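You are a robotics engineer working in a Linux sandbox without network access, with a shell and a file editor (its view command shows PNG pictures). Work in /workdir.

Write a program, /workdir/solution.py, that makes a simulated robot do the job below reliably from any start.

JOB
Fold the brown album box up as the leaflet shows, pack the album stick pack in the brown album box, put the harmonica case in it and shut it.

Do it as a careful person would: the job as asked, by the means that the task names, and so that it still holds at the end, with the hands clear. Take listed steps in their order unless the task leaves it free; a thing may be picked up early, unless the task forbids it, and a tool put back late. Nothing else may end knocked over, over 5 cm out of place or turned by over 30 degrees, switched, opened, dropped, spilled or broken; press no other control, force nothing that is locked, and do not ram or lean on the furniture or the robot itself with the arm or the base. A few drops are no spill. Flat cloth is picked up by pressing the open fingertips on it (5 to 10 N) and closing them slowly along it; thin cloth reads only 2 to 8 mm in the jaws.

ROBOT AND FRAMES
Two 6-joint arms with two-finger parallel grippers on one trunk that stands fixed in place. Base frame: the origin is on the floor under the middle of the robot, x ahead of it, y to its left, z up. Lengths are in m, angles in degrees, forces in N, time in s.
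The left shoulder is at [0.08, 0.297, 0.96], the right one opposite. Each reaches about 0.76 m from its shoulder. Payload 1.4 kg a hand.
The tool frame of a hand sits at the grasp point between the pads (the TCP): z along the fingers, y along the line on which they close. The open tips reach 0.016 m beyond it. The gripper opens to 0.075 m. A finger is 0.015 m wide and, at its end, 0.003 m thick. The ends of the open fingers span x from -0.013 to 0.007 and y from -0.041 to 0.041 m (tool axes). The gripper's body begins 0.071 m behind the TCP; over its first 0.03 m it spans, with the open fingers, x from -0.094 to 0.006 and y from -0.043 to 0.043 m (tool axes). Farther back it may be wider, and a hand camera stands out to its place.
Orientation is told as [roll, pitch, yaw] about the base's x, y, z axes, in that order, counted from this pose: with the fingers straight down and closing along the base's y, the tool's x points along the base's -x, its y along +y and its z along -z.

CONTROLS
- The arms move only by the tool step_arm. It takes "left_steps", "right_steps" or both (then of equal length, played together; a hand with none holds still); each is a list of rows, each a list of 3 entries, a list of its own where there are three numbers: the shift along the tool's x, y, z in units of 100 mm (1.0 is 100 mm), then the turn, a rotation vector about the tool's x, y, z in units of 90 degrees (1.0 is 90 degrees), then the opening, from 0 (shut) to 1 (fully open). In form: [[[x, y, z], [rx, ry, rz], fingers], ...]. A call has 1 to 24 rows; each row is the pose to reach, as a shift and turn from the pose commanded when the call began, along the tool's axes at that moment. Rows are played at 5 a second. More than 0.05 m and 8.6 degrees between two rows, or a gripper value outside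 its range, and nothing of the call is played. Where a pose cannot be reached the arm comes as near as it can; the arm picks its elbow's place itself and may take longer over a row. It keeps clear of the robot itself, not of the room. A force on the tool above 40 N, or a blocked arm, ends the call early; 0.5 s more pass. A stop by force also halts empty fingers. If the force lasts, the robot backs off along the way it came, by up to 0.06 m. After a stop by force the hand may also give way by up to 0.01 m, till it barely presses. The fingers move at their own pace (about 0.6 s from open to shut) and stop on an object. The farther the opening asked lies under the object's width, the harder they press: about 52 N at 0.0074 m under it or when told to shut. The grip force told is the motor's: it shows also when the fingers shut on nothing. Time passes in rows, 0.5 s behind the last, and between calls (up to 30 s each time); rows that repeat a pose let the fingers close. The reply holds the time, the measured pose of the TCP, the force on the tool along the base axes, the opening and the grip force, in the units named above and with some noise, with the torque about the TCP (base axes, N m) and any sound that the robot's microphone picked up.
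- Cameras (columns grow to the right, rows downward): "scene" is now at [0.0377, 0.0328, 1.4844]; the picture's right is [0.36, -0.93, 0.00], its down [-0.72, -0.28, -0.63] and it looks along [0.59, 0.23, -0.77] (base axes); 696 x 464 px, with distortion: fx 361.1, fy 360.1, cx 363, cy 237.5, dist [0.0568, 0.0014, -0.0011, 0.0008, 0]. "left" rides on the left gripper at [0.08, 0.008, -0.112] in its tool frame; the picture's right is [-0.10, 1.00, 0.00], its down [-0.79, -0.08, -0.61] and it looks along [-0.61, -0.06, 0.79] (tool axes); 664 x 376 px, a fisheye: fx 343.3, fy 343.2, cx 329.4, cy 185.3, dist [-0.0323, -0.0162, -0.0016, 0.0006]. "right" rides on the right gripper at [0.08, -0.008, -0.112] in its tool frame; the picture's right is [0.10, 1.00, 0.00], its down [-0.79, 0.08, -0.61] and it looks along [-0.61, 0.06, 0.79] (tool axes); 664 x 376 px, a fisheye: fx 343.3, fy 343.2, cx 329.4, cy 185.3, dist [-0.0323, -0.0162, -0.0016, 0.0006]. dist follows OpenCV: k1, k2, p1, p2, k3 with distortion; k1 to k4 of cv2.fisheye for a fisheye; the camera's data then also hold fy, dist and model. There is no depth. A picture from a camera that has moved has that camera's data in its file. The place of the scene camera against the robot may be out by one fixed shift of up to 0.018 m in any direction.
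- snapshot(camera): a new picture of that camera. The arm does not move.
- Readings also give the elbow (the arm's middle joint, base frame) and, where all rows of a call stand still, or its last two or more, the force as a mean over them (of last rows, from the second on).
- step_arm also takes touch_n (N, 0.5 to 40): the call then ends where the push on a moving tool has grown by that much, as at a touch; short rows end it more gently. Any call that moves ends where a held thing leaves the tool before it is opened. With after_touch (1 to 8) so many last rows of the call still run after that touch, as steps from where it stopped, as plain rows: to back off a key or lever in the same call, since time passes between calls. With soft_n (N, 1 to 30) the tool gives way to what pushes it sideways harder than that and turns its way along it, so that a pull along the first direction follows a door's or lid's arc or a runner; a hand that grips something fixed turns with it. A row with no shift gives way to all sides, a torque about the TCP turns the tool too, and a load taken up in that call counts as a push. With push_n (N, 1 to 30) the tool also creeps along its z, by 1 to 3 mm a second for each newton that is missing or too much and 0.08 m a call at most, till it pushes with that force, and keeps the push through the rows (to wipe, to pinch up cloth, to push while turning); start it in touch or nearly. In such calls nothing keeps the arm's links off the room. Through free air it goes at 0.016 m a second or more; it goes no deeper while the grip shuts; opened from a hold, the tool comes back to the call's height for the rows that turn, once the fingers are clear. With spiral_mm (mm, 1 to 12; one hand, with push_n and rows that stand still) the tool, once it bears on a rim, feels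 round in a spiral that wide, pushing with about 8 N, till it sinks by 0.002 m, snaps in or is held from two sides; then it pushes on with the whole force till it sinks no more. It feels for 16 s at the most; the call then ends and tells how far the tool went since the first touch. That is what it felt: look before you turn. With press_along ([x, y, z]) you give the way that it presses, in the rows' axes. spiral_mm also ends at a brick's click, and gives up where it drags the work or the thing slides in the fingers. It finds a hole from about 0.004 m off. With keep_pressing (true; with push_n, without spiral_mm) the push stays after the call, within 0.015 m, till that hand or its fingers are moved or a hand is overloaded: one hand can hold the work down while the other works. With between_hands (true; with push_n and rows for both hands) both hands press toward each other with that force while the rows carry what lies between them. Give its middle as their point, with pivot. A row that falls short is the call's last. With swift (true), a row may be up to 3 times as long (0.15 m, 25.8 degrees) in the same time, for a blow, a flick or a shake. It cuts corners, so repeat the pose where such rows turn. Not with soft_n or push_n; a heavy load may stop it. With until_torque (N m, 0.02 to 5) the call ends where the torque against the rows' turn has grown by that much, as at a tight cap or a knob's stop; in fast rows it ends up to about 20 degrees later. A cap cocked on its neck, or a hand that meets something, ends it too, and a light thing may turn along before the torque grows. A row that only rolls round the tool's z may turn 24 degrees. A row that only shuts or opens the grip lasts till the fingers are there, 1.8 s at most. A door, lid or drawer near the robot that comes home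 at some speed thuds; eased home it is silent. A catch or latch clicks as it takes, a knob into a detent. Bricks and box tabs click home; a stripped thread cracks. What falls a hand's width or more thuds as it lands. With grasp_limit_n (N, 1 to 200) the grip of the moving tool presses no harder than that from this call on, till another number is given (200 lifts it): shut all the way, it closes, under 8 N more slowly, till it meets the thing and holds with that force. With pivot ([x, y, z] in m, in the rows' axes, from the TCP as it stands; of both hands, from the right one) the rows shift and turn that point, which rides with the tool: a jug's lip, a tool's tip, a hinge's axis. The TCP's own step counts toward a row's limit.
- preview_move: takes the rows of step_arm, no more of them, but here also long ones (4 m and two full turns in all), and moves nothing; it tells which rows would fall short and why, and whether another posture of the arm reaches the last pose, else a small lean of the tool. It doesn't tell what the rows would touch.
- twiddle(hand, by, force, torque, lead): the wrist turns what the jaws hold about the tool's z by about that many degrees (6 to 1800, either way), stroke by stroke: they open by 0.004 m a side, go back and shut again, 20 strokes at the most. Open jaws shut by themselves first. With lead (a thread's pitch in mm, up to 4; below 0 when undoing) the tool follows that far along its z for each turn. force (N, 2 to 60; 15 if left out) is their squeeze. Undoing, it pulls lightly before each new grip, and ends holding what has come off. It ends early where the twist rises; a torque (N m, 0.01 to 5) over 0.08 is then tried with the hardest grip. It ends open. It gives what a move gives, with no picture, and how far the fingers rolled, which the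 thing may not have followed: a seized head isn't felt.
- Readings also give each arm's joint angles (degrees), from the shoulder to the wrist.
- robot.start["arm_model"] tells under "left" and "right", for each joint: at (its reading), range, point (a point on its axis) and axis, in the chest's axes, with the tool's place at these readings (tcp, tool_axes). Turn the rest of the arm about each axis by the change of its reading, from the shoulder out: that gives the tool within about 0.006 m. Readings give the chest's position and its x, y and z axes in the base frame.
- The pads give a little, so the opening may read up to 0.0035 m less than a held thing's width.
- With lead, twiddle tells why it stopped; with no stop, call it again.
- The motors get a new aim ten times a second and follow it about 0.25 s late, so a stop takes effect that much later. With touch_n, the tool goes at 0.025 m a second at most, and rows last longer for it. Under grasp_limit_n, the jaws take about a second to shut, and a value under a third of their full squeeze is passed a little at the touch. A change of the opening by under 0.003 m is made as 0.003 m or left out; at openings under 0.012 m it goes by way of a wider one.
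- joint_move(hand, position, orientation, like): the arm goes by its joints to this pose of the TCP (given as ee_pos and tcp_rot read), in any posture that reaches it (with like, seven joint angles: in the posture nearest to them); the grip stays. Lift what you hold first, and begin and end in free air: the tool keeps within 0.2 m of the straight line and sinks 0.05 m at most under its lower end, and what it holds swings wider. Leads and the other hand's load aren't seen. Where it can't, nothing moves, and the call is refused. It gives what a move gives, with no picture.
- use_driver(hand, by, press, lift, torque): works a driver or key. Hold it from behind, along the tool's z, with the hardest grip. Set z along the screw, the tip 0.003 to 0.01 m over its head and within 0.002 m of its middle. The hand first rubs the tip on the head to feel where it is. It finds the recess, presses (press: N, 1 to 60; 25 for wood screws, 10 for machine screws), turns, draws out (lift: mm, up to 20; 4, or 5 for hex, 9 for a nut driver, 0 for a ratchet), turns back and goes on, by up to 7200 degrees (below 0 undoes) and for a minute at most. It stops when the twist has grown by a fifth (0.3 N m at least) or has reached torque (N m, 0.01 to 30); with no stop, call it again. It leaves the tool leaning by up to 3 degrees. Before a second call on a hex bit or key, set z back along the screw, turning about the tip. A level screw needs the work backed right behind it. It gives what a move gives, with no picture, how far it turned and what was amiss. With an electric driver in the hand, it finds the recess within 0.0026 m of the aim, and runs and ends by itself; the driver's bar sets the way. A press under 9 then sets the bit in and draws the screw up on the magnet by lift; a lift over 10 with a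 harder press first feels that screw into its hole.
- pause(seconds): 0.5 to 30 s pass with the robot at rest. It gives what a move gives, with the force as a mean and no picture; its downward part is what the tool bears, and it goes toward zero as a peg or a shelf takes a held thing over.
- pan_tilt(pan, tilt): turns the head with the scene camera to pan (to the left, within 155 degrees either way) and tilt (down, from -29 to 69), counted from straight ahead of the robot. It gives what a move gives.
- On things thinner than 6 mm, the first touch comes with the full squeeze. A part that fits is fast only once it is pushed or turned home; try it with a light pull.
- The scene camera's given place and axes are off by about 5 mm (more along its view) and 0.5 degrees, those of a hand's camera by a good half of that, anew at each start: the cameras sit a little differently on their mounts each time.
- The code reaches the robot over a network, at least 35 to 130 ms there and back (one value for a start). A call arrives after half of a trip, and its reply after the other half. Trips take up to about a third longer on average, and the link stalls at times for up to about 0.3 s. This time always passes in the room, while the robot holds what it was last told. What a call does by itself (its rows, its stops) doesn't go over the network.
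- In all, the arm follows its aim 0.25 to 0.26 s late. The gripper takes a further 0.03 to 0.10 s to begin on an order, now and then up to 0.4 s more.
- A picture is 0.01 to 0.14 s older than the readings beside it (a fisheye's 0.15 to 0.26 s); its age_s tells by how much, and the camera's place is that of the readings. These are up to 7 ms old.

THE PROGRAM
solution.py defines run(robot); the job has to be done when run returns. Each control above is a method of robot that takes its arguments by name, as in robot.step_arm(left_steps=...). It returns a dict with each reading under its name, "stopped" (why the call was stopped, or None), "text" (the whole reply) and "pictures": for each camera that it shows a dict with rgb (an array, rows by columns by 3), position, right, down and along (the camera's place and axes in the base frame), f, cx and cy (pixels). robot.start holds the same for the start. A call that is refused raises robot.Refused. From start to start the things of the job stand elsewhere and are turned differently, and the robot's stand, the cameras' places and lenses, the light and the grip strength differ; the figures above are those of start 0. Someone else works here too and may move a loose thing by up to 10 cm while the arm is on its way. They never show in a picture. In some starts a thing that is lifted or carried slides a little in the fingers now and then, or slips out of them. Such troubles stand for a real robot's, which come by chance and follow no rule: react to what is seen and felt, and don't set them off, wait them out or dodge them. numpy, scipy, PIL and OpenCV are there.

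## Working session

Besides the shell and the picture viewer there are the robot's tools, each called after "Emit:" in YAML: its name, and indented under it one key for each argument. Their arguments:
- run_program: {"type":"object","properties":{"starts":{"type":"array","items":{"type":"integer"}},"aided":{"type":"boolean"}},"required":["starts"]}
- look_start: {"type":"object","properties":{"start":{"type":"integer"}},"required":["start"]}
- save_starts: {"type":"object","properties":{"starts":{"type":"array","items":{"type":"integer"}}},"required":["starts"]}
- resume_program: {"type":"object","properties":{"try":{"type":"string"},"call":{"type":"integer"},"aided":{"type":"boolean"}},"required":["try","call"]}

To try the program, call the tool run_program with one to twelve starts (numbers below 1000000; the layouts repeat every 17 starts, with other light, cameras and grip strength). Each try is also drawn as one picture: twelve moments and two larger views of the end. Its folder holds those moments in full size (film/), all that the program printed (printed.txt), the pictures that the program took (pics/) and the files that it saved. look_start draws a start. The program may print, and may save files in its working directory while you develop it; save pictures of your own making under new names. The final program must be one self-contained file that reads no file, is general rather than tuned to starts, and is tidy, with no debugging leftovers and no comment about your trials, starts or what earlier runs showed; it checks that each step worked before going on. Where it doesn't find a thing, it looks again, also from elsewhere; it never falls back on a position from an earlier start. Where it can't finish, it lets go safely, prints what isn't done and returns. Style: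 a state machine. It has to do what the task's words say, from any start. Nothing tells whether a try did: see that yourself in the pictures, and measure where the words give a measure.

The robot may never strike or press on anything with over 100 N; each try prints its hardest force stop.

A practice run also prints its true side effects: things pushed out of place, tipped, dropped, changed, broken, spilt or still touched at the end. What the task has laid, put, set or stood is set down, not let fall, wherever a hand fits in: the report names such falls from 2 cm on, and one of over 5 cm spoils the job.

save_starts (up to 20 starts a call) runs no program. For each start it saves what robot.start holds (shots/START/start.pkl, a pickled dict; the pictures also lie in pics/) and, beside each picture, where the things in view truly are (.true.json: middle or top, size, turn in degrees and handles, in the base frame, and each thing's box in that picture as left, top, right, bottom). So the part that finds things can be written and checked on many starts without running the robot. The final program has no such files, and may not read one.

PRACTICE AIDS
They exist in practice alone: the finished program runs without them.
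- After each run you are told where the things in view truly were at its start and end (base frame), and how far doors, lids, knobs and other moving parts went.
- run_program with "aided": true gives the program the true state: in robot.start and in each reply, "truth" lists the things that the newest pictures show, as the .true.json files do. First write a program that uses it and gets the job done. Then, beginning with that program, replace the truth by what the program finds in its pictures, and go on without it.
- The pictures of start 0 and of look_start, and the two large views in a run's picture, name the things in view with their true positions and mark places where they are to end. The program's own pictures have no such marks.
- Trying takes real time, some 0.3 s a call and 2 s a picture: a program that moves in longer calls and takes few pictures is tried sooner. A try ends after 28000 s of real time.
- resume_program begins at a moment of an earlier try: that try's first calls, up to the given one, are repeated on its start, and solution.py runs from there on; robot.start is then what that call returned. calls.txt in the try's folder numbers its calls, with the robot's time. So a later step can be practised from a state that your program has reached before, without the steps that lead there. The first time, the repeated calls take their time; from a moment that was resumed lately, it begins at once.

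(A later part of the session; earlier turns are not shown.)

```bash
mkdir -p /workdir/dev/src; cd /workdir/dev/src; cat > 10_geom.py <<'E'
import cv2
import numpy as np
from scipy import ndimage

# Lengths in the base frame are metres, those on the card are millimetres, angles are degrees.
TABLE = 0.74
EX, EY, EZ = np.eye(3)
RAD = np.pi / 180


# ---------------------------------------------------------------- rotations and cameras

def unit(v):
    v = np.asarray(v, float)
    return v / (np.linalg.norm(v, axis=-1, keepdims=True) + 1e-12)


def rot(vector):
    """Rotation matrix of a rotation vector in degrees."""
    return cv2.Rodrigues(np.asarray(vector, float) * RAD)[0]


def rotvec(R):
    """Rotation vector, in degrees, of a rotation matrix."""
    v = np.array([R[2, 1] - R[1, 2], R[0, 2] - R[2, 0], R[1, 0] - R[0, 1]]) / 2
    sine, cosine = np.linalg.norm(v), (np.trace(R) - 1) / 2
    if cosine < -0.99:
        return cv2.Rodrigues(R)[0].ravel() / RAD
    return v * (np.arctan2(sine, cosine) / (sine + 1e-12) / RAD)


def sin(a):
    return np.sin(a * RAD)


def cos(a):
    return np.cos(a * RAD)


def wrap(a, period=360):
    return (a + period / 2) % period - period / 2


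DOWN = np.diag([-1.0, 1.0, -1.0])


def from_rpy(rpy):
    return rot(EZ * rpy[2]) @ rot(EY * rpy[1]) @ rot(EX * rpy[0]) @ DOWN


def to_rpy(R):
    M = R @ DOWN
    return np.array([np.arctan2(M[2, 1], M[2, 2]), -np.arcsin(M[2, 0]), np.arctan2(M[1, 0], M[0, 0])]) / RAD


class Camera:
    """A lens at a place; the rows of `axes` are the picture's right, down and along."""

    def __init__(self, picture, place, axes, lens=(0, 0, 0)):
        self.place, self.axes = place, axes
        self.size = picture["rgb"].shape[1::-1]
        self.focal = np.array([picture["f"], picture["fy"]]) * (1 + lens[0] / 100)
        self.middle = np.array([picture["cx"] + lens[1], picture["cy"] + lens[2]])
        self.dist = np.array(picture["dist"], float)
        self.fisheye = picture["model"] == "fisheye"

    def project(self, points):
        q = (points - self.place) @ self.axes.T
        d = self.dist
        if self.fisheye:
            r = np.hypot(q[..., 0], q[..., 1]) + 1e-12
            t = np.arctan2(r, q[..., 2])
            s = np.minimum(t * t, 2.5)
            flat = q[..., :2] * (t * (1 + s * (d[0] + s * (d[1] + s * (d[2] + s * d[3])))) / r)[..., None]
        else:
            depth = np.maximum(q[..., 2], 1e-3)
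            x, y = np.clip(q[..., 0] / depth, -3, 3), np.clip(q[..., 1] / depth, -3, 3)
            s = x * x + y * y
            k = 1 + s * (d[0] + s * (d[1] + s * d[4]))
            flat = np.stack([x * k + 2 * d[2] * x * y + d[3] * (s + 2 * x * x),
                             y * k + d[2] * (s + 2 * y * y) + 2 * d[3] * x * y], -1)
        return flat * self.focal + self.middle

    def inside(self, pixels, border=4):
        return ((pixels > border) & (pixels < np.array(self.size) - 1 - border)).all(-1)


def sample(image, pixels):
    return ndimage.map_coordinates(image, [pixels[..., 1], pixels[..., 0]], order=1, mode="nearest")


# ---------------------------------------------------------------- the arms' geometry

ROOT = {"left": np.array([0.06, 0.3, 0.96]), "right": np.array([0.06, -0.3, 0.96])}
UPPER, FORE, FORE_BEND = 0.264, np.hypot(0.245, 0.06), np.arctan2(0.06, 0.245) / RAD
JOINT_LOW = np.array([-148, -88, 2, -88, 2, -118.0])
JOINT_HIGH = np.array([148, 118, 175, 88, 178, 118.0])
STIFFNESS = np.array([80, 80, 80, 10, 10, 10.0]) * RAD      # N m a degree
TIP_Z, TIP_THICK, FULL_OPEN = 0.016, 0.003, 0.075
TIP = np.array([0, 0, TIP_Z])
ROLL_TO_TOOL = np.array([[0, 0, 1], [0, 1, 0], [-1, 0, 0.0]])


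def forward(hand, q):
    """Place and axes of the tool, and a point on and the direction of each joint's axis."""
    points, axes = np.empty((6, 3)), np.empty((6, 3))
    p, R = ROOT[hand], np.eye(3)
    links = ((0, 0, 0), (0.02, 0, 0), (0, 0, UPPER), (0.245, 0, 0.06), (0.074, 0, 0), (0, 0, 0))
    turns = ((EZ, q[0]), (EY, q[1]), (EY, q[2] - 90), (EY, q[3]), (-EZ, q[4] - 90), (EX, q[5]))
    for i, (link, (axis, angle)) in enumerate(zip(links, turns)):
        p = p + R @ link
        R = R @ rot(axis * angle)
        points[i], axes[i] = p, R @ axis
    return p + R @ (0.1663, 0, -0.044), R @ ROLL_TO_TOOL, points, axes


def inverse(hand, p, R):
    """Joint angles for a tool pose, and by how many mm the arm is short of being stretched out."""
    along = R[:, 2]
    wrist = p - 0.1663 * along - 0.044 * R[:, 0] - ROOT[hand]
    q1 = np.arctan2(wrist[1], wrist[0])
    out, side = np.array([np.cos(q1), np.sin(q1), 0]), np.array([-np.sin(q1), np.cos(q1), 0])
    dip = np.arctan2(-along[2], along @ out)
    u, w = wrist @ out - 0.074 * np.cos(dip) - 0.02, wrist[2] + 0.074 * np.sin(dip)
    span = np.hypot(u, w)
    bend = np.arccos(np.clip((span ** 2 - UPPER ** 2 - FORE ** 2) / (2 * UPPER * FORE), -1, 1))
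    q2 = (np.arctan2(u, w) - np.arctan2(FORE * np.sin(bend), UPPER + FORE * np.cos(bend))) / RAD
    q3 = bend / RAD + FORE_BEND
    x0 = -np.sin(dip) * out - np.cos(dip) * EZ
    roll = np.arctan2(R[:, 1] @ -x0, R[:, 0] @ x0) / RAD
    q = [q1 / RAD, q2, q3, dip / RAD - (q2 + q3 - 90), 90 - np.arcsin(np.clip(along @ side, -1, 1)) / RAD, roll]
    return np.array(q), (UPPER + FORE - span) * 1000


def joint_room(hand, p, R):
    """How far a pose is from the arm's limits (degrees or mm, whichever is less)."""
    q, slack = inverse(hand, p, R)
    return min((q - JOINT_LOW).min(), (JOINT_HIGH - q).min(), slack)


def gravity_torque(hand, q):
    p, R, points, axes = forward(hand, q)
    middles = np.array([(points[1] + points[2]) / 2, (points[2] + points[3]) / 2, points[4],
                        points[5] + axes[5] * 0.04, p + R @ (-0.04, 0, -0.1)])
    masses = np.triu(np.tile([1.2, 1.0, 0.45, 0.4, 0.7], (6, 1)), -1)
    arms = masses @ middles - masses.sum(1)[:, None] * points
    return 9.81 * (arms[:, 0] * axes[:, 1] - arms[:, 1] * axes[:, 0])
E
cat > 20_card.py <<'E'


# ---------------------------------------------------------------- the card

THICK = 3.0
HALF_X, HALF_Y, WALL = 96.6, 81.7, 49.0
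SIDES = (("L", -1), ("R", 1))


def cut_pattern():
    """Each panel's parent, a point of its crease, its way out from there and its outline, flat, in mm."""
    def band(x0, y0, x1, y1):
        return [(-x0, y0), (x0, y0), (x1, y1), (-x1, y1)]

    panels = {
        "base": (None, None, None, band(HALF_X, -HALF_Y, HALF_X, HALF_Y)),
        "front": ("base", (0, -HALF_Y), (0, -1), band(98, -HALF_Y, 98, -132)),
        "top": ("front", (0, -130.6), (0, -1), band(95, -130.6, 95, -137.1)),
        "inner": ("top", (0, -137.1), (0, -1), band(93.9, -137.1, 91.5, -186.1)),
        "back": ("base", (0, HALF_Y), (0, 1), band(HALF_X, HALF_Y, HALF_X, 131.8)),
        "lid": ("back", (0, 130.6), (0, 1), band(93.8, 130.6, 93.8, 285)),
        "flap": ("lid", (0, 283.7), (0, 1), band(88.7, 283.7, 76.5, 327)),
    }
    halves = {
        "tab": ("inner", (0, -186.1), (0, -1), [(37, -186.1), (72, -186.1), (72, -189), (37, -189)]),
        "side": ("base", (HALF_X, 0), (1, 0), [(HALF_X, -78.3), (145.8, -78.3), (145.8, 78.3), (HALF_X, 78.3)]),
        "front ear": ("side", (121, -78.3), (0, -1),
                      [(99, -78.3), (144.2, -78.3), (144.2, -118.5), (134, -139.2), (99, -139.2)]),
        "back ear": ("side", (121, 78.3), (0, 1), [(99, 78.3), (144.2, 78.3), (144.2, 115), (134.4, 135), (99, 135)]),
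        "wing": ("lid", (92, 207), (1, 0), [(92, 136.3), (102, 139.4), (111.6, 146.3), (122.8, 160.6),
                                            (134.2, 182), (134.2, 262), (92, 278.9)]),
    }
    for tag, s in SIDES:
        for name, (parent, crease, out, outline) in halves.items():
            panels[f"{name} {tag}"] = (f"side {tag}" if parent == "side" else parent, (s * crease[0], crease[1]),
                                       (s * out[0], out[1]), [(s * x, y) for x, y in outline])
    return panels


PANELS = cut_pattern()
NAMES = list(PANELS)
CREASES = [name for name in NAMES[1:] if not name.startswith("tab")]


class Card:
    """The blank as hinged slabs, with sample points along their edges."""

    def __init__(self, step=4.0):
        self.planes, rows = [], []
        for i, name in enumerate(NAMES):
            outline = np.array(PANELS[name][3], float)
            planes = [(0, 0, 1, THICK), (0, 0, -1, 0)]
            for a, b in zip(outline, np.roll(outline, -1, 0)):
                t = unit(b - a)
                m = np.array([t[1], -t[0]])
                m *= np.sign(m @ (a - outline.mean(0)))
                planes.append((*m, 0, m @ a))
                count = max(1, int(np.linalg.norm(b - a) / step))
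                for k in range(count):
                    p = a + (b - a) * (k + 0.5) / count
                    rows += [(i, *p, z, *t, 0, *m, 0, 0, 0, up) for z, up in ((0, -1), (THICK, 1))]
            self.planes.append(np.array(planes, float))
        rows = np.array(rows)
        self.panel = rows[:, 0].astype(int)
        self.point, self.tangent, self.outward, self.normal = np.split(rows[:, 1:], 4, axis=1)
        self.point = self.point / 1000

    @staticmethod
    def frames(pose, angles):
        """Rotation and offset of each panel, from the flat pattern into the base frame."""
        placed = {"base": (rot(EZ * pose[2]), np.array([pose[0] / 1000, pose[1] / 1000, TABLE]))}
        for name in NAMES[1:]:
            parent, crease, out, _ = PANELS[name]
            R, o = placed[parent]
            turn = rot(np.array([out[1], -out[0], 0]) * angles.get(name, 0.0))
            h = np.array([*crease, THICK / 2]) / 1000
            placed[name] = (R @ turn, o + R @ (h - turn @ h))
        return np.array([placed[n][0] for n in NAMES]), np.array([placed[n][1] for n in NAMES])

    def points(self, frames, which):
        i = self.panel[which]
        return np.einsum("nij,nj->ni", frames[0][i], self.point[which]) + frames[1][i]

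    def cast(self, frames, origin, rays):
        """The panel that each ray meets first (-1 for none) and how far away."""
        nearest, who = np.full(len(rays), 9.0), np.full(len(rays), -1)
        for i, planes in enumerate(self.planes):
            slope = rays @ frames[0][i] @ planes[:, :3].T
            gap = planes[:, 3] / 1000 - planes[:, :3] @ ((origin - frames[1][i]) @ frames[0][i])
            t = gap / np.where(abs(slope) < 1e-9, 1e-9, slope)
            enter, leave = np.where(slope < 0, t, -9).max(1), np.where(slope >= 0, t, 9).min(1)
            hit = (enter < leave) & (enter > 0) & (enter < nearest)
            nearest[hit], who[hit] = enter[hit], i
        return who, nearest

    def contours(self, frames, camera, among=None):
        """Visible contour samples: their numbers, pixels, outward normals and whether no card lies beyond."""
        which = np.arange(len(self.panel)) if among is None else np.flatnonzero(among)
        R, world = frames[0][self.panel[which]], self.points(frames, which)
        t, m, n = (np.einsum("nij,nj->ni", R, v[which]) for v in (self.tangent, self.outward, self.normal))
        view, pixels = world - camera.place, camera.project(world)
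        keep = (((view * m).sum(1) < 0) != ((view * n).sum(1) < 0)) & camera.inside(pixels)
        keep &= view @ camera.axes[2] > 0.03
        which, world, view, pixels, t, away = (a[keep] for a in (which, world, view, pixels, t, m + n))
        out = unit(np.cross(t, view))
        out *= np.sign((out * away).sum(1))[:, None]
        far = np.linalg.norm(view, axis=1)
        probes = np.vstack([view - out * 0.0004, view + out * 0.0012, view + out * far[:, None] * 0.012])
        who, depth = (a.reshape(3, -1) for a in self.cast(frames, camera.place, unit(probes)))
        normals = unit((camera.project(world + t * 0.001) - pixels)[:, ::-1] * (1, -1))
        normals *= np.sign((normals * (camera.project(world + out * 0.001) - pixels)).sum(1))[:, None]
        keep = (who[0] == self.panel[which]) & (abs(depth[0] - far) < 0.012) & (depth[1:] > far + 0.008).all(0)
        return which[keep], pixels[keep], normals[keep], (who[1:] < 0).all(0)[keep]


CARD = Card()
E
cat > 30_est.py <<'E'


# ---------------------------------------------------------------- pictures

def finger_outline(sign):
    """Points and directions along the contour of a fully open fingertip, in the tool frame."""
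    corners = np.array([(-23.8, 37.8, -6), (-6, 37.8, 16), (5.4, 37.8, 16), (5.4, 40.7, 16), (5.4, 44.7, -6)])
    corners = corners * (1, sign, 1) / 1000
    shares = (np.linspace(0, 0.85, 9), np.linspace(0.2, 0.8, 7), np.linspace(0.4, 0.6, 3), np.linspace(0.12, 1, 12))
    steps = np.diff(corners, axis=0)
    return (np.vstack([c + np.outer(k, d) for c, d, k in zip(corners, steps, shares)]),
            np.vstack([np.tile(d, (len(k), 1)) for d, k in zip(steps, shares)]))


def paint_hull(mask, camera, corners):
    i, j = np.triu_indices(len(corners), 1)
    k = np.linspace(0, 1, 6)[:, None, None]
    points = (corners[i] * k + corners[j] * (1 - k)).reshape(-1, 3)
    points = points[(points - camera.place) @ camera.axes[2] > 0.005]
    if len(points) > 2:
        cv2.fillConvexPoly(mask, cv2.convexHull(camera.project(points).astype(np.int32)), 1)


def hand_hulls(width):
    w = width / 2
    finger = np.array([(0.006, w, 0.017), (-0.008, w, 0.017), (0.006, w + 0.003, 0.017), (-0.008, w + 0.003, 0.017),
                       (0.006, w, -0.062), (-0.09, w, -0.062), (0.006, w + 0.019, -0.062), (-0.09, w + 0.01, -0.062)])
    reach = max(0.045, w + 0.02)
    body = np.array([(x, y, z) for x in (-0.094, 0.007) for y in (-reach, reach) for z in (-0.068, -0.1)])
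    return [finger, finger * (1, -1, 1), body]


CUBE = np.array([(x, y, z) for x in (-1, 1) for y in (-1, 1) for z in (-1, 1)], float)
PLATFORM = (np.array([-0.3, -0.43, 0.80]), np.array([0.168, 0.43, 0.895]))


def step_along(image, blind, pixels, normals, reach, least):
    """For each pixel, how far along its normal the image falls most steeply, and whether it does at all."""
    k = np.arange(-reach - 2, reach + 2.01, 0.5)
    grid = pixels[:, None] + normals[:, None] * k[None, :, None]
    aside = (normals[:, ::-1] * (1.5, -1.5))[:, None]
    profile = (sample(image, grid) + sample(image, grid + aside) + sample(image, grid - aside)) / 3
    fall = np.where(sample(blind, grid[:, 3:-3]) > 0, 0, profile[:, :-6] - profile[:, 6:])
    k = k[3:-3]
    best = np.clip(np.argmax(fall * (1 - 0.3 * (k / (reach + 1)) ** 2), 1), 1, len(k) - 2)
    a, b, c = (fall[np.arange(len(best)), best + i] for i in (-1, 0, 1))
    shift = k[best] + np.clip(0.25 * (a - c) / np.minimum(a - 2 * b + c, -1e-6), -0.5, 0.5)
    return shift, (b > least) & (a > 0) & (c > 0)


class View:
    """One picture with the arms' readings at that time."""

    def __init__(self, name, picture, arms):
        self.name, self.picture, self.arms = name, picture, arms
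        self.rgb = cv2.GaussianBlur(picture["rgb"].astype(np.float32), (0, 0), 0.7)
        self.brown = (self.rgb[..., 0] - self.rgb[..., 2]) / (self.rgb.sum(2) + 25)
        self.blind = None


# ---------------------------------------------------------------- what is known of the arms, cameras and card

class Belief:
    """Kalman filter over the errors of arms and cameras, the card's place and its creases' angles."""

    FLEX = np.array([0, 0.03, 0.02, 0.4, 0.9, 0.7])       # degrees a N m that the readings miss
    PLAY = np.array([0.2, 0.05, 0.02, 0.05, 0.05, 0.04])   # degrees that a link trails its motor
    ARM = ([(0, s) for s in (1, 1.5, 2, 3.5, 1.5, 3.5)]                              # joint zeros
           + [(0, 12), (0, 6), (0, 4), (0, 0.4), (-0.7, 0.6), (0, 0.3)]              # root
           + [(0, s) for s in (2.3, 2.3, 3.6, 0.3, 0.3, 0.3)]                        # camera mount
           + [(-0.4, 0.2), (0, 0.8), (-1.8, 0.9)])                                   # lens
    SCENE = [(0, s) for s in (12, 12, 14, 0.6, 0.6, 0.6, 0.5)]
    JITTER = (0.35, 0.35, 0.35, 0.1, 0.1, 0.1)

    def __init__(self, start):
        blocks = {"left": self.ARM, "right": self.ARM, "scene": self.SCENE, "box": [(0, 1)] * 3,
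                  "creases": [(0, 0.05)] * len(CREASES), "jitter": [(0, s) for s in self.JITTER]}
        ends = np.cumsum([len(b) for b in blocks.values()])
        self.part = {name: np.arange(end - len(b), end) for (name, b), end in zip(blocks.items(), ends)}
        prior = np.array(sum(blocks.values(), []), float)
        self.x, self.cov = prior[:, 0].copy(), np.diag(prior[:, 1] ** 2)
        self.mount = {}
        for hand in ROOT:
            picture, R = start["pictures"][hand], from_rpy(start[hand + "_tcp_rot"])
            axes = np.array([picture["right"], picture["down"], picture["along"]], float)
            self.mount[hand] = ((np.array(picture["position"]) - start[hand + "_ee_pos"]) @ R, axes @ R)

    # -- the card

    @property
    def box(self):
        return self.x[self.part["box"]]

    def angles(self, x=None):
        return dict(zip(CREASES, (self.x if x is None else x)[self.part["creases"]]))

    def frames(self, x=None):
        x = self.x if x is None else x
        return CARD.frames(x[self.part["box"]], self.angles(x))

    def slot(self, crease):
        return self.part["creases"][CREASES.index(crease)]

    def reset(self, index, value, spread):
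        index = np.atleast_1d(index)
        self.x[index] = value
        self.cov[index, :] = self.cov[:, index] = 0
        self.cov[index, index] = np.square(spread)

    def loosen(self, index, spread):
        self.cov[index, index] += np.square(spread)

    # -- the arms

    def link_error(self, hand, q, lag, load, x=None):
        zeros = (self.x if x is None else x)[self.part[hand][:6]]
        return zeros + self.FLEX * (gravity_torque(hand, q) + load) - self.PLAY * lag

    def root_error(self, hand, x=None):
        e = (self.x if x is None else x)[self.part[hand][6:12]]
        return e[:3] / 1000, rot(e[3:])

    def true_tool(self, hand, q, lag, load, x=None):
        p, R = forward(hand, q + self.link_error(hand, q, lag, load, x))[:2]
        shift, turn = self.root_error(hand, x)
        return ROOT[hand] + shift + turn @ (p - ROOT[hand]), turn @ R

    def link_angles(self, hand, p, R):
        """Angles of the links that put the tool truly at this pose, and the arm's slack."""
        shift, turn = self.root_error(hand)
        return inverse(hand, ROOT[hand] + (p - ROOT[hand] - shift) @ turn, turn.T @ R)

    # -- the cameras

    def camera(self, view, x=None):
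        """The camera of a view and, for a hand's camera, the tool's pose."""
        x = self.x if x is None else x
        e, jitter, picture = x[self.part[view.name]], x[self.part["jitter"]], view.picture
        if view.name == "scene":
            axes = np.array([picture["right"], picture["down"], picture["along"]], float)
            place = np.array(picture["position"]) + (e[:3] + jitter[:3]) / 1000
            return Camera(picture, place, rot(e[3:6] + jitter[3:] / 5) @ axes, (e[6], 0, 0)), None
        p, R = self.true_tool(view.name, *view.arms[view.name][:3], x)
        p, R = p + jitter[:3] / 1000, rot(jitter[3:]) @ R
        place, axes = self.mount[view.name]
        place = p + R @ (place + e[12:15] @ axes / 1000)
        return Camera(picture, place, rot(e[15:18]).T @ axes @ R.T, e[18:21]), (p, R)

    def admit(self, view):
        """Starts work on a new picture and marks the pixels that the robot covers."""
        self.reset(self.part["jitter"], 0, self.JITTER)
        camera, _ = self.camera(view)
        mask = np.zeros(view.brown.shape, np.uint8)
        for hand, (q, lag, load, width) in view.arms.items():
            p, R = self.true_tool(hand, q, lag, load)
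            for hull in hand_hulls(width):
                paint_hull(mask, camera, hull @ R.T + p)
            joints = forward(hand, q)[2]
            limbs = [(joints[0] - EZ * 0.06, joints[1]), (joints[1], joints[2]), (joints[2], joints[3])]
            if hand != view.name:
                limbs += [(joints[3], joints[4]), (joints[4], p + R @ (-0.044, 0, -0.11))]
                paint_hull(mask, camera, np.vstack([CUBE * 0.025 + (0.08, 0, -0.12), (-0.04, 0, -0.14)]) @ R.T + p)
            for a, b in limbs[:2 if hand == view.name else None]:
                paint_hull(mask, camera, np.vstack([a + CUBE * 0.036, b + CUBE * 0.036]))
        low, high = PLATFORM
        for y in np.linspace(low[1], high[1], 9)[:-1]:
            corners = [(x, y + dy, z) for x in (0.0, high[0]) for dy in (0, high[1] / 4) for z in (low[2], high[2])]
            paint_hull(mask, camera, np.array(corners))
        if camera.fisheye:
            rows, columns = np.indices(mask.shape)
            mask[np.hypot(columns - camera.middle[0], rows - camera.middle[1]) > 335] = 1
        view.blind = cv2.dilate(mask, np.ones((7, 7), np.uint8)).astype(np.float32)

    def solve(self, residual, used, start, scale):
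        """Robust iterated update from the present belief; gives the new state and its covariance."""
        x = start.copy()
        for _ in range(3):
            r = residual(x)
            J = np.empty((len(r), len(used)))
            for k, i in enumerate(used):
                y = x.copy()
                y[i] += 0.01
                J[:, k] = (residual(y) - r) / 0.01
            weight = 1 / (1 + (r / scale) ** 2) / max(scale, 0.8) ** 2
            info = J.T @ (J * weight[:, None])
            gain = self.cov[:, used] @ np.linalg.inv(np.eye(len(used)) + info @ self.cov[np.ix_(used, used)])
            x = self.x + gain @ (info @ (x - self.x)[used] - J.T @ (weight * r))
        cov = self.cov - gain @ info @ self.cov[used]
        return x, (cov + cov.T) / 2

    def fit_fingers(self, view):
        """Learns how a hand's camera is mounted from the open fingertips in its picture."""
        camera, (p, R) = self.camera(view)
        red = view.rgb[..., 0] / 200
        level = np.log(red + 0.05)
        shifts = np.stack(np.meshgrid(*[np.arange(-18, 19.0)] * 2), -1).reshape(-1, 1, 2)
        found = []
        for sign in (1, -1):
            points, along = finger_outline(sign)
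            pixels = camera.project(points @ R.T + p)
            normals = unit((camera.project((points + along * 0.01) @ R.T + p) - pixels)[:, ::-1] * (1, -1))
            normals *= np.sign(((pixels - pixels.mean(0)) * normals).sum())
            rise = sample(level, pixels + shifts + normals * 2) - sample(level, pixels + shifts - normals * 2)
            score = np.minimum(rise, 0.6).mean(1)
            if score.max() < 0.45:
                return False
            pixels = pixels + shifts[score.argmax()]
            shift, ok = step_along(red, np.zeros_like(red), pixels, -normals, 3, 0.06)
            found.append((points[ok], (pixels - normals * shift[:, None])[ok], normals[ok]))
        points, targets, normals = (np.vstack(a) for a in zip(*found))

        def residual(x):
            seen, (p, R) = self.camera(view, x)
            return ((seen.project(points @ R.T + p) - targets) * normals).sum(1)

        x = self.x
        for scale in (10, 2, 1):
            x, cov = self.solve(residual, self.part[view.name][12:], x, scale)
        if np.median(abs(residual(x))) > 0.5:
            return False
        self.x, self.cov = x, cov
        return True

    def unknowns(self, view):
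        loose = [i for i in self.part["creases"] if self.cov[i, i] > 0.01]
        return np.concatenate([self.part[view.name], self.part["box"], self.part["jitter"], loose]).astype(int)

    def align(self, view, span):
        """Slides and turns the card's contour over the picture; gives pixel pairs for the best overlay."""
        camera, _ = self.camera(view)
        which, pixels, normals, free = CARD.contours(self.frames(), camera)
        which, pixels, normals = which[free], pixels[free], normals[free]
        level = cv2.GaussianBlur(np.clip((view.brown - 0.09) / 0.05, -1, 1) * (1 - view.blind), (0, 0), 2.5)
        shifts = np.stack(np.meshgrid(*[np.arange(-span, span + 1, 4.0)] * 2), -1).reshape(-1, 1, 2)
        best = (-np.inf, None)
        for turn in np.arange(-6, 6.1, 2):
            turned = (pixels - camera.middle) @ rot(EZ * turn)[:2, :2] + camera.middle
            at, n = turned[::3] + shifts, normals[::3] * 5
            score = ((sample(level, at - n) - sample(level, at + n)) * camera.inside(at)).sum(1)
            if score.max() > best[0]:
                best = (score.max(), turned + shifts[score.argmax()])
        return which, best[1], normals

    def fit_card(self, view, reaches, span=0):
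        """Fits the card's contour to a picture; gives the state, its covariance and the share that fits."""
        used, x, cov, share = self.unknowns(view), self.x, self.cov, 0.0

        def residual(x):
            return ((self.camera(view, x)[0].project(CARD.points(self.frames(x), which)) - targets) * normals).sum(1)

        if span:
            which, targets, normals = self.align(view, span)
            x, cov = self.solve(residual, used, x, 10)
        for reach in reaches:
            which, pixels, normals, free = CARD.contours(self.frames(x), self.camera(view, x)[0])
            free &= sample(view.blind, pixels) == 0
            if free.sum() < 20:
                return self.x, self.cov, 0.0, 0
            which, pixels, normals = which[free], pixels[free], normals[free]
            shift, ok = step_along(view.brown, view.blind, pixels, normals, reach, 0.05)
            which, targets, normals = which[ok], (pixels + normals * shift[:, None])[ok], normals[ok]
            x, cov = self.solve(residual, used, x, 0.25 * reach)
            share = (abs(residual(x)) < 1.2).sum() / len(ok)
        return x, cov, share, len(ok)
E
cat > 40_arm.py <<'E'


# ---------------------------------------------------------------- moving the arms

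class Pose:
    """A point of the tool at a place, with the tool's axes, its opening and the push that it is to give."""

    def __init__(self, at, R, width, point=TIP, push=(0, 0, 0), twist=(0, 0, 0), aim=None):
        self.at, self.R, self.width, self.point = np.asarray(at, float), R, width, np.asarray(point, float)
        self.push, self.twist = np.asarray(push, float), np.asarray(twist, float)
        self.aim = width if aim is None else aim        # the opening that is asked for

    @property
    def tcp(self):
        return self.at - self.R @ self.point

    def but(self, **changes):
        fields = dict(vars(self), aim=None) if "width" in changes else vars(self)
        return Pose(**{**fields, **changes})

    def towards(self, other, k):
        mixed = {name: value + (getattr(other, name) - value) * k for name, value in vars(self).items()}
        return Pose(**{**mixed, "R": self.R @ rot(rotvec(self.R.T @ other.R) * k)})


class Arm:
    """Turns true poses into commands that allow for the soft joints and their friction."""

    def __init__(self, hand, rig):
        self.hand, self.rig = hand, rig
        self.stiction = np.array([0.15, 0.3, 0.35, 0.45, 0.45, 0.3])
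        self.command = self.read()
        self.opening = min(FULL_OPEN, self.width)
        self.drift = np.zeros(6)
        self.push, self.twist, self.load = np.zeros(3), np.zeros(3), np.zeros(6)

    def read(self):
        return np.array(self.rig.reply[self.hand + "_ee_pos"]), from_rpy(self.rig.reply[self.hand + "_tcp_rot"])

    @property
    def q(self):
        return inverse(self.hand, *self.read())[0]

    @property
    def width(self):
        return self.rig.reply[self.hand + "_gripper_width"]

    def friction(self, q, load=0):
        return self.stiction + 0.07 * abs(gravity_torque(self.hand, q) + load) / STIFFNESS

    def strain(self):
        return inverse(self.hand, *self.command)[0] - self.q

    def state(self):
        q = self.q
        lag = np.clip((self.strain() + self.load / STIFFNESS) / self.friction(q, self.load), -1, 1)
        return q, lag, self.load, self.width

    def tool(self):
        return self.rig.belief.true_tool(self.hand, *self.state()[:3])

    def here(self, point=TIP):
        p, R = self.tool()
        return Pose(p + R @ point, R, self.width, point, self.push, self.twist, self.opening)

    def felt(self, point=TIP):
        """The push that the tool gives at this point, from how far the joints trail their commands."""
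        q = self.q
        p, R, points, axes = forward(self.hand, q)
        friction = self.friction(q, self.load)
        lever = np.cross(axes, p + R @ point - points) / (STIFFNESS * friction)[:, None]
        return np.linalg.lstsq(lever, self.strain() / friction - self.drift, rcond=None)[0]

    def motor_angles(self, pose):
        """The readings at which the tool truly has this pose, and the load on the joints there."""
        belief = self.rig.belief
        q = belief.link_angles(self.hand, pose.tcp, pose.R)[0]
        p, R, points, axes = forward(self.hand, q)
        load = -(np.cross(axes, p + R @ pose.point - points) @ pose.push + axes @ pose.twist)
        return q - belief.link_error(self.hand, q, 0, load), load

    def plan(self, way, speed, spin, start=None):
        """Commands, five a second, along straight lines through the poses of `way`."""
        last = start or self.here(way[0].point)
        before, rows, (p0, R0) = self.motor_angles(last)[0], [], self.command
        for goal in way:
            count = max(np.linalg.norm(goal.at - last.at) / speed, np.linalg.norm(rotvec(last.R.T @ goal.R)) / spin,
                        np.linalg.norm(goal.push - last.push) / 25, 0.01)
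            count = int(np.ceil(count * 5))
            for k in range(1, count + 1):
                pose = last.towards(goal, k / count)
                q, self.load = self.motor_angles(pose)
                self.drift = np.clip(self.drift + (q - before) / 0.1, -1, 1)
                give = self.drift * (self.friction(q, self.load) + Belief.PLAY) - self.load / STIFFNESS
                p, R = forward(self.hand, q + give)[:2]
                turn = rotvec(R0.T @ R)
                parts = int(max(np.linalg.norm(p - p0) / 0.047, np.linalg.norm(turn) / 8.3)) + 1
                rows += [(p0 + (p - p0) * j / parts, R0 @ rot(turn * j / parts), pose.aim) for j in range(1, parts + 1)]
                before, p0, R0 = q, p, R
            last = goal
        self.push, self.twist = last.push, last.twist
        return rows

    def glide(self, *way, speed=0.08, spin=35, dwell=0, start=None, **options):
        rows = self.plan(way, speed, spin, start)
        return self.rig.play({self: rows + rows[-1:] * dwell}, **options)

    def jump(self, pose):
        """A quick move by the joints, through free air."""
        before, q = self.q, self.motor_angles(pose)[0]
        self.drift = np.clip((q - before) / 0.5, -1, 1)
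        p, R = forward(self.hand, q + self.drift * self.friction(q))[:2]
        self.rig.call("joint_move", hand=self.hand, position=p.tolist(), orientation=to_rpy(R).tolist())
        self.push, self.twist, self.load = np.zeros(3), np.zeros(3), np.zeros(6)
        self.command = self.read() if self.rig.reply["stopped"] else (p, R)
        if not self.rig.reply["stopped"]:
            excess = np.clip(self.strain() * self.drift - self.friction(q), -0.3, 0.3)
            self.stiction = np.maximum(self.stiction + 0.15 * excess * (abs(q - before) > 3), 0.05)
        return not self.rig.reply["stopped"]


class Rig:
    """The robot with its latest readings."""

    def __init__(self, robot):
        self.robot, self.reply = robot, robot.start
        self.belief = Belief(robot.start)
        self.arms = {hand: Arm(hand, self) for hand in ROOT}

    def call(self, control, **arguments):
        self.reply = getattr(self.robot, control)(**arguments)
        return self.reply

    def play(self, plans, **options):
        """Sends planned commands; tells whether all of them were played."""
        length = max(len(rows) for rows in plans.values())
        for first in range(0, length, 24):
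            parts = {arm: (rows + rows[-1:] * length)[first:min(first + 24, length)] for arm, rows in plans.items()}
            steps = {}
            for arm, rows in parts.items():
                p0, R0 = arm.command
                steps[arm.hand + "_steps"] = [[((p - p0) @ R0 * 10).tolist(), (rotvec(R0.T @ R) / 90).tolist(),
                                               float(np.clip(aim / FULL_OPEN, 0, 1))] for p, R, aim in rows]
            reply = self.call("step_arm", **steps, **options)
            cut_short = reply["stopped"] or "out of reach" in reply["text"]
            for arm, rows in parts.items():
                arm.command, arm.opening = (arm.read() if cut_short else rows[-1][:2]), rows[-1][2]
            if cut_short:
                return False
        return True

    def view(self, name):
        picture = self.call("snapshot", camera=name)["pictures"][name]
        view = View(name, picture, {hand: arm.state() for hand, arm in self.arms.items()})
        self.belief.admit(view)
        return view
E
cat > ../dbg.py <<'E'

# ---- development helpers
import json, pickle, os, time
np.set_printoptions(precision=1, suppress=True, linewidth=220)
LOG = open('log.txt', 'w') if os.path.exists('solution.py') and not os.path.exists('dev') else None
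def P(*a): print(*a, file=LOG, flush=True)
TN = {'left side':'side L','right side':'side R','left front ear':'front ear L','right front ear':'front ear R','left back ear':'back ear L','right back ear':'back ear R','front wall':'front','wall top':'top','inner wall':'inner','back wall':'back','lid':'lid','lid flap':'flap','left lid wing':'wing L','right lid wing':'wing R'}
def things(tr):
    if not tr: return {}
    tr = tr['things'] if isinstance(tr, dict) else tr
    return {t['name'].replace('brown album box', '').strip() or 'box': t for t in tr}
def short(n): return ''.join(w[0] for w in n.split()) if ' ' in n else n
def tstate(r):
    T = things(r.get('truth'))
    return ' '.join('%s=%.0f' % (short(TN[k]), t['now']) for k, t in sorted(T.items()) if 'now' in t and abs(t['now']) > 0.7) + (' box(%.0f,%.0f,%.0f,z%.0f,t%s)' % (T['box']['centre'][0]*1e3, T['box']['centre'][1]*1e3, T['box']['yaw'], T['box']['centre'][2]*1e3-741, T['box']['tilt']) if 'box' in T else '')
def bstate(b): return ' '.join('%s=%.0f' % (short(k), a) for k, a in b.angles().items() if abs(a) > 0.7) + ' box%s' % b.box
def overlay(b, view, sc=1, x=None):
    im = cv2.resize(view.picture['rgb'][:, :, ::-1], None, fx=sc, fy=sc, interpolation=cv2.INTER_CUBIC)
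    sel, uv, nr, bg = CARD.contours(b.frames(x), b.camera(view, x)[0])
    m = cv2.resize(view.blind.astype(np.uint8), None, fx=sc, fy=sc); cv2.drawContours(im, cv2.findContours(m, cv2.RETR_LIST, cv2.CHAIN_APPROX_NONE)[0], -1, (255, 0, 0), 1)
    for p, k in zip(uv, bg): cv2.circle(im, tuple(np.round(((p+.5)*sc-.5)*16).astype(int)), 12, (0, 0, 255) if k else (0, 255, 0), -1, cv2.LINE_AA, 4)
    return im if view.name == 'scene' else cv2.rotate(im, cv2.ROTATE_180)
_call = Rig.call
def _counted(self, control, **k):
    self.n = getattr(self, 'n', 0) + 1; r = _call(self, control, **k)
    if r['stopped']: P('  STOP', self.n, control, r['stopped'])
    for l in r['text'].split('\n'):
        if 'out of reach' in l or 'ound' in l or 'hear' in l: P('  TEXT', self.n, l[:200])
    return r
Rig.call = _counted
E
cat > ../mk.sh <<'E'
#!/bin/bash
# mk.sh [extra files]: library + dbg + extras -> solution.py and dev/lib.py
cd /workdir/dev; cat src/[1-7]*.py dbg.py > lib.py; cat lib.py "$@" > ../solution.py; python3 -m py_compile ../solution.py; rm -rf ../__pycache__
E
cd ..; ./mk.sh; cat > t.py <<'E'
from lib import *
import base0,tools,cal2,glob
from lay import truth,truepose
rng=np.random.default_rng(0)
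for i in range(3):
    q=np.array([20,20,100,40,90,0])+rng.uniform(-40,40,6); p,R,_,_=forward('left',q); print(inverse('left',p,R)[0]-q,gravity_torque('left',q)-cal2.grav('left',q),to_rpy(R)-base0.R2rpy(R),abs(from_rpy(to_rpy(R))-R).max())
E
python3 t.py
```

```text
[ 0.  0. -0.  0.  0. -0.] [ 0.  0.  0. -0.  0. -0.] [ 0. -0.  0.] 4.440892098500626e-16
[ 0. -0.  0.  0.  0.  0.] [ 0.  0. -0.  0. -0.  0.] [0. 0. 0.] 2.220446049250313e-16
[ 0.  0. -0.  0.  0.  0.] [ 0. -0.  0.  0.  0. -0.] [0. 0. 0.] 2.220446049250313e-16
```

```bash
cd /workdir/dev; cat > t.py <<'E'
from lib import *
import tools,glob,sys
from lay import truth,truepose
np.set_printoptions(precision=1,suppress=True,linewidth=200)
FRI=np.array([0.2,0.75,0.6,0.5,0.5,0.3])
for s in (4,16):
    st=pickle.load(open(f'/workdir/shots/{s}/start.pkl','rb')); b=Belief(st); tp=truepose(truth(s))*[1000,1000,1]
    b.reset(b.part['box'],tp+[8,-6,1],[10,10,1.5])
    R_=[r for r in tools.recs(f'012_start{s}') if r['tag'] in('left','right')]
    fs=sorted(glob.glob(f'/workdir/runs/012_start{s}/pics/*_left.png'))[1:]+sorted(glob.glob(f'/workdir/runs/012_start{s}/pics/*_right.png'))[1:]
    done={}; seen={}
    idx=list(range(22)); np.random.default_rng(0).shuffle(idx)
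    for i in idx[:9]+[22,25,28,23]:
        f,r=fs[i],R_[i]; h=r['tag']; t0=time.time(); arms={}
        for k in ROOT:
            q=inverse(k,np.array(r[k+'_ee_pos']),from_rpy(r[k+'_tcp_rot']))[0]; arms[k]=(q,np.clip((inverse(k,*map(np.array,r['cmd'][k]))[0]-q)/FRI,-1,1),np.zeros(6),0.075)
        v=View(h,tools.loadpic(f),arms); b.admit(v)
        if not done.get(h): done[h]=b.fit_fingers(v)
        def rel(x): 
            p,R=b.camera(v,x)[1]; F=b.frames(x); return (p+R@TIP-F[1][0])@F[0][0]*1000,F[0][0].T@R
        a=rel(b.x); x,cov,share,n=b.fit_card(v,(10,6,3,3) if not seen.get(h) else (8,4,3),44 if seen.get(h,0)<3 else 0); seen[h]=seen.get(h,0)+1
        b.x,b.cov=x,cov; c=rel(x); print(s,h[0],done[h],'share %.2f'%share,n,'innov',c[0]-a[0],rotvec(c[1]@a[1].T),'box err',b.box-tp,'%.1fs'%(time.time()-t0))
E
python3 t.py
```

```text
4 l True share 0.95 191 innov [-10.  -14.6  -4.3] [-2.3  0.2  6.9] box err [ 9.2 -3.6 -0.1] 0.4s
4 l True share 0.95 170 innov [-0.3  0.6  1. ] [-0.4  0.1 -0. ] box err [ 8.9 -2.7 -0.4] 0.3s
4 l True share 0.95 180 innov [-2.1  0.1 -1.5] [-0.3 -0.  -0. ] box err [10.1 -5.1  0.1] 0.3s
4 l True share 0.98 190 innov [-2.1  0.8 -0.9] [ 0.3 -0.6  0.1] box err [ 9.9 -3.7 -0.3] 0.2s
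4 l True share 0.99 202 innov [0.1 0.4 0.6] [-0.2  0.  -0.1] box err [10.2 -4.  -0.3] 0.2s
4 l True share 0.97 135 innov [ 0.  -0.7  0.2] [-0.2  0.  -0.1] box err [10.1 -4.2 -0.3] 0.2s
4 l True share 0.97 165 innov [-0.8  0.3 -0.6] [0. 0. 0.] box err [10.2 -4.5 -0.4] 0.2s
4 l True share 0.92 170 innov [-0.4  0.2 -0.3] [-0.1  0.   0. ] box err [10.3 -4.7 -0.5] 0.2s
4 l True share 0.98 195 innov [-0.   0.3  0. ] [ 0.1  0.  -0.1] box err [10.3 -4.8 -0.5] 0.2s
4 r True share 0.94 287 innov [ -0.8 -15.8  -5.3] [ 0.6  0.9 -0. ] box err [ 6.7 -3.2 -0.5] 0.4s
4 r True share 0.97 218 innov [0.1 1.2 0.1] [-0.1 -0.  -0.2] box err [ 7.4 -3.5 -0.3] 0.3s
4 r True share 0.99 201 innov [-0.5  0.5  0.1] [ 0.1 -0.   0.2] box err [ 7.4 -3.  -0.3] 0.3s
4 r True share 0.96 223 innov [ 1.2 -0.7 -0.4] [-0.1 -0.1  0.3] box err [ 7.  -3.2 -0.5] 0.2s
16 l True share 0.99 191 innov [ 5.  -9.2 -1.3] [ 0.  -2.6 -0.4] box err [ 9.3 -1.3  1. ] 0.4s
16 l True share 0.96 214 innov [ 2.8 -3.6 -0.7] [-0.5  0.   0.4] box err [ 8.1  1.1 -0.1] 0.3s
16 l True share 0.99 197 innov [0.3 0.7 1.6] [0.3 0.2 0.2] box err [ 8.6  0.7 -0.3] 0.3s
16 l True share 0.96 213 innov [ 0.8 -0.2 -0.6] [ 0.  -0.3 -0.2] box err [ 8.8  0.4 -0.2] 0.2s
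16 l True share 0.95 247 innov [ 0.1  0.4 -0.1] [0.2 0.1 0.1] box err [ 8.6  0.4 -0.1] 0.2s
16 l True share 0.96 207 innov [ 0.5 -0.4  1.1] [-0.1 -0.2  0.3] box err [ 8.9  0.1 -0.2] 0.2s
16 l True share 0.94 212 innov [ 0.8 -0.9 -0.7] [-0.1 -0.1 -0.1] box err [ 9.2 -0.  -0.1] 0.2s
16 l True share 0.96 289 innov [-0.3 -0.1 -0.4] [-0.1 -0.2  0. ] box err [ 9.3 -0.2 -0.1] 0.2s
16 l True share 0.97 209 innov [ 0.2 -0.1 -0.1] [ 0.1 -0.  -0.1] box err [ 9.2 -0.1 -0.1] 0.2s
16 r True share 0.99 252 innov [ 9.3 -6.2 -5.7] [-1.9  0.2  2.3] box err [ 5.5 -2.5 -0.5] 0.4s
16 r True share 0.99 270 innov [0.9 0.7 0.5] [ 0.  -0.1 -0.1] box err [ 6.  -2.1 -0.5] 0.3s
16 r True share 0.97 212 innov [-1.4  1.1 -0.2] [-0.  -0.1  0. ] box err [ 6.1 -3.  -0.3] 0.3s
16 r True share 0.97 270 innov [ 0.1 -0.3 -0.7] [ 0.1 -0.  -0. ] box err [ 6.1 -2.9 -0.3] 0.2s
```

```bash
cd /workdir/dev; cat > xp.py <<'E'

def ori(az, tilt=0, roll=0, side=0): return rot(EZ*az) @ rot(EX*side) @ rot(-EY*tilt) @ rot(EZ*roll) @ DOWN
def W(b, x, y, z):
    F = b.frames(); return F[1][0] + F[0][0] @ np.array([x, y, z]) / 1000
def inbox(b, p):
    F = b.frames(); return (p - F[1][0]) @ F[0][0] * 1000
SEEN = {}
def look(rig, name, save=False):
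    b = rig.belief; v = rig.view(name); k = SEEN.get(name, 0); SEEN[name] = k + 1
    if name != 'scene' and not SEEN.get(name + 'f') and rig.arms[name].width > 0.074: SEEN[name + 'f'] = b.fit_fingers(v)
    x, cov, share, n = b.fit_card(v, (10, 6, 3, 3) if k == 0 else (8, 4, 3), 44 if k < 3 else 0)
    if share > 0.6: b.x, b.cov = x, cov
    else: P('  look', name, 'share %.2f' % share, n)
    if save: cv2.imwrite('v%03d_%s.png' % (rig.n, name), overlay(b, v))
    return v
def park(rig, h):
    s = np.sign(ROOT[h][1]); rig.arms[h].jump(Pose(ROOT[h] + [0.16, 0.22 * s, 0.03], ori(50 * s), 0.075))
def setup(robot, hands=('left',)):
    rig = Rig(robot); b = rig.belief; T = things(robot.start['truth'])['box']
    b.reset(b.part['box'], [T['centre'][0] * 1e3, T['centre'][1] * 1e3, T['yaw']], [2, 2, 0.7])
    for h in ROOT: rig.arms[h].jump(rig.arms[h].here().but(at=rig.arms[h].here().at + EZ * 0.005))
    for h in hands:
        park(rig, 'left' if h == 'right' else 'right')
        for (x, y, z), tilt, roll, side in (((-10, 30, 150), 10, 0, 0), ((-30, -20, 110), 20, 70, 10), ((-20, 60, 120), 0, -70, -10), ((-10, -40, 90), 30, -20, 0)):
            t = W(b, x, y, z); t[0] = max(t[0], 0.33); v = t - ROOT[h]; az = np.arctan2(v[1], v[0]) / RAD
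            rig.arms[h].jump(Pose(t, ori(az, tilt + (15 if h == 'right' else 0), roll, side), 0.075)); rig.call('pause', seconds=0.5); look(rig, h)
    return rig, b
def mirror(rig):
    """copy the true angles into the belief"""
    b = rig.belief
    for k, t in things(rig.reply.get('truth')).items():
        if 'now' in t: b.reset(b.slot(TN[k]), t['now'], 0.05 if abs(t['now']) < 0.3 else 0.5)
E
cat > e3.py <<'E'
class Pinch:
    def __init__(s, b, crease, along, flip, lean, L, d):
        par, h, out, _ = PANELS[crease]; F = b.frames(); i = NAMES.index(par); R, o = F[0][i], F[1][i]
        s.u = R @ [*out, 0]; s.a = np.cross(s.u, EZ); s.H = o + R @ np.array([*h, 1.5]) / 1000 + s.a * along / 1000
        s.L, s.d, s.sg = L / 1000, d / 1000, -flip
        s.Rv = rot(s.u * lean) @ np.array([-flip * s.a, flip * s.u, -EZ]).T
        s.B = s.H - s.u * (s.d + 0.003) + EZ * 0.0015; s.xt = 0.005 if s.Rv[2, 0] < -0.02 else -0.006 if s.Rv[2, 0] > 0.02 else 0
    def pose(s, th, w, up=0, push=0, aim=None, twist=0):
        return Pose(s.B + EZ * up, rot(s.a * th) @ s.Rv, w, (s.xt, s.sg * (w / 2 + 0.003), TIP_Z), -EZ * push, -s.a * twist, aim)
    def edge(s, phi):
        e = s.H + rot(s.a * phi) @ (s.u * s.L - EZ * 0.0015) - s.B; return e @ s.u, e[2]
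    def follow(s, phi, h0):
        x, z = s.edge(phi); w = np.sqrt(x * x + z * z - h0 * h0); return (np.arctan2(z, x) - np.arctan2(h0, w)) / RAD, w - 0.003
def run(robot):
    rig, b = setup(robot); arm = rig.arms['left']; yaw = things(robot.start['truth'])['box']['yaw']
    N, Fd = {2: (10, 20), 22: (20, 25)}.get(yaw, (15, 22))
    for crease, L, d in (('side R', 49.2, 21), ('wing R', 42.2, 27)):
        opts = [(min(joint_room('left', q.tcp, q.R) for q in (Pinch(b, crease, 0, f, 0, L, d).pose(t, 0.07) for t in (0, 20, 40))), f) for f in (1, -1)]; P(crease, opts); flip = max(opts)[1]
        al = 0 if crease[0] == 's' else -15
        p = Pinch(b, crease, al, flip, 0, L, d)
        def rep(tag):
            pB = (p.xt, p.sg * (arm.width / 2 + 0.003), TIP_Z); h = arm.here(pB); A = arm.here((p.xt, -p.sg * arm.width / 2, TIP_Z)).at - p.H; Bv = h.at - p.B; f = arm.felt(pB)
            P(rig.n, tag, 'B', np.array([Bv @ p.u, Bv @ p.a, Bv[2]]) * 1e3, 'A', np.array([A @ p.u, A[2] + 0.0015]) * 1e3, 'th %.1f w %.1f g %.0f' % (rotvec(h.R @ p.Rv.T) @ p.a, arm.width * 1e3, rig.reply['left_grip_force']), 'F', np.array([f @ p.u, f @ p.a, f[2]]), tstate(rig.reply))
        arm.jump(p.pose(-2.3, 0.075, 0.09)); rig.call('pause', seconds=0.5); look(rig, 'left')
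        p = Pinch(b, crease, al, flip, 0, L, d); arm.glide(p.pose(-2.3, 0.075, 0.02), dwell=2); look(rig, 'left', True)
        p = Pinch(b, crease, al, flip, 0, L, d); rep('hover')
        arm.glide(p.pose(-2.3, 0.075, 0.004), p.pose(-2.3, 0.075, 0, 3, twist=0.1), speed=0.02); rep('touch')
        arm.glide(p.pose(-2.3, 0.075, 0, Fd, twist=0.2), start=p.pose(-2.3, 0.075, 0, 3, twist=0.1)); rep('press')
        th, w = p.follow(0, 0); last = p.pose(th, w, 0, Fd, w - 0.012, twist=0.2)
        arm.glide(last, dwell=3, start=p.pose(-2.3, 0.075, 0, Fd, twist=0.2), grasp_limit_n=N); rep('squeeze'); rig.view('left')
        h0 = 0
        for stage in ((20, 45), (70,), (90, 105)):
            for phi in stage:
                th, w = p.follow(phi, h0); g = p.pose(th, w, 0, Fd, w - 0.012); arm.glide(g, start=last, spin=25); last = g; rep('phi %d th %.0f w %.1f' % (phi, th, w * 1e3))
            rig.view('left')
            g = p.pose(th, 0.075, 0, Fd); g2 = p.pose(0, 0.075, 0, Fd); arm.glide(g, g, g, g2, start=last); last = g2; rep('open')
            mirror(rig); phi = b.angles()[crease]
            if phi < 8 or stage[-1] > 100: break
            h0 = p.edge(phi)[1]; th, w = p.follow(phi, h0); g = p.pose(0, w, 0, Fd, w - 0.012); arm.glide(g, dwell=3, start=last); last = g; rep('again')
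        arm.glide(p.pose(0, 0.075, 0, 0), p.pose(0, 0.075, 0.09), start=last); rep('off'); b.loosen(b.part['box'], [2, 2, 1]); look(rig, 'left', True)
    park(rig, 'left'); rig.view('scene'); P(tstate(rig.reply))
E
./mk.sh xp.py e3.py
```

```text
(no output)
```

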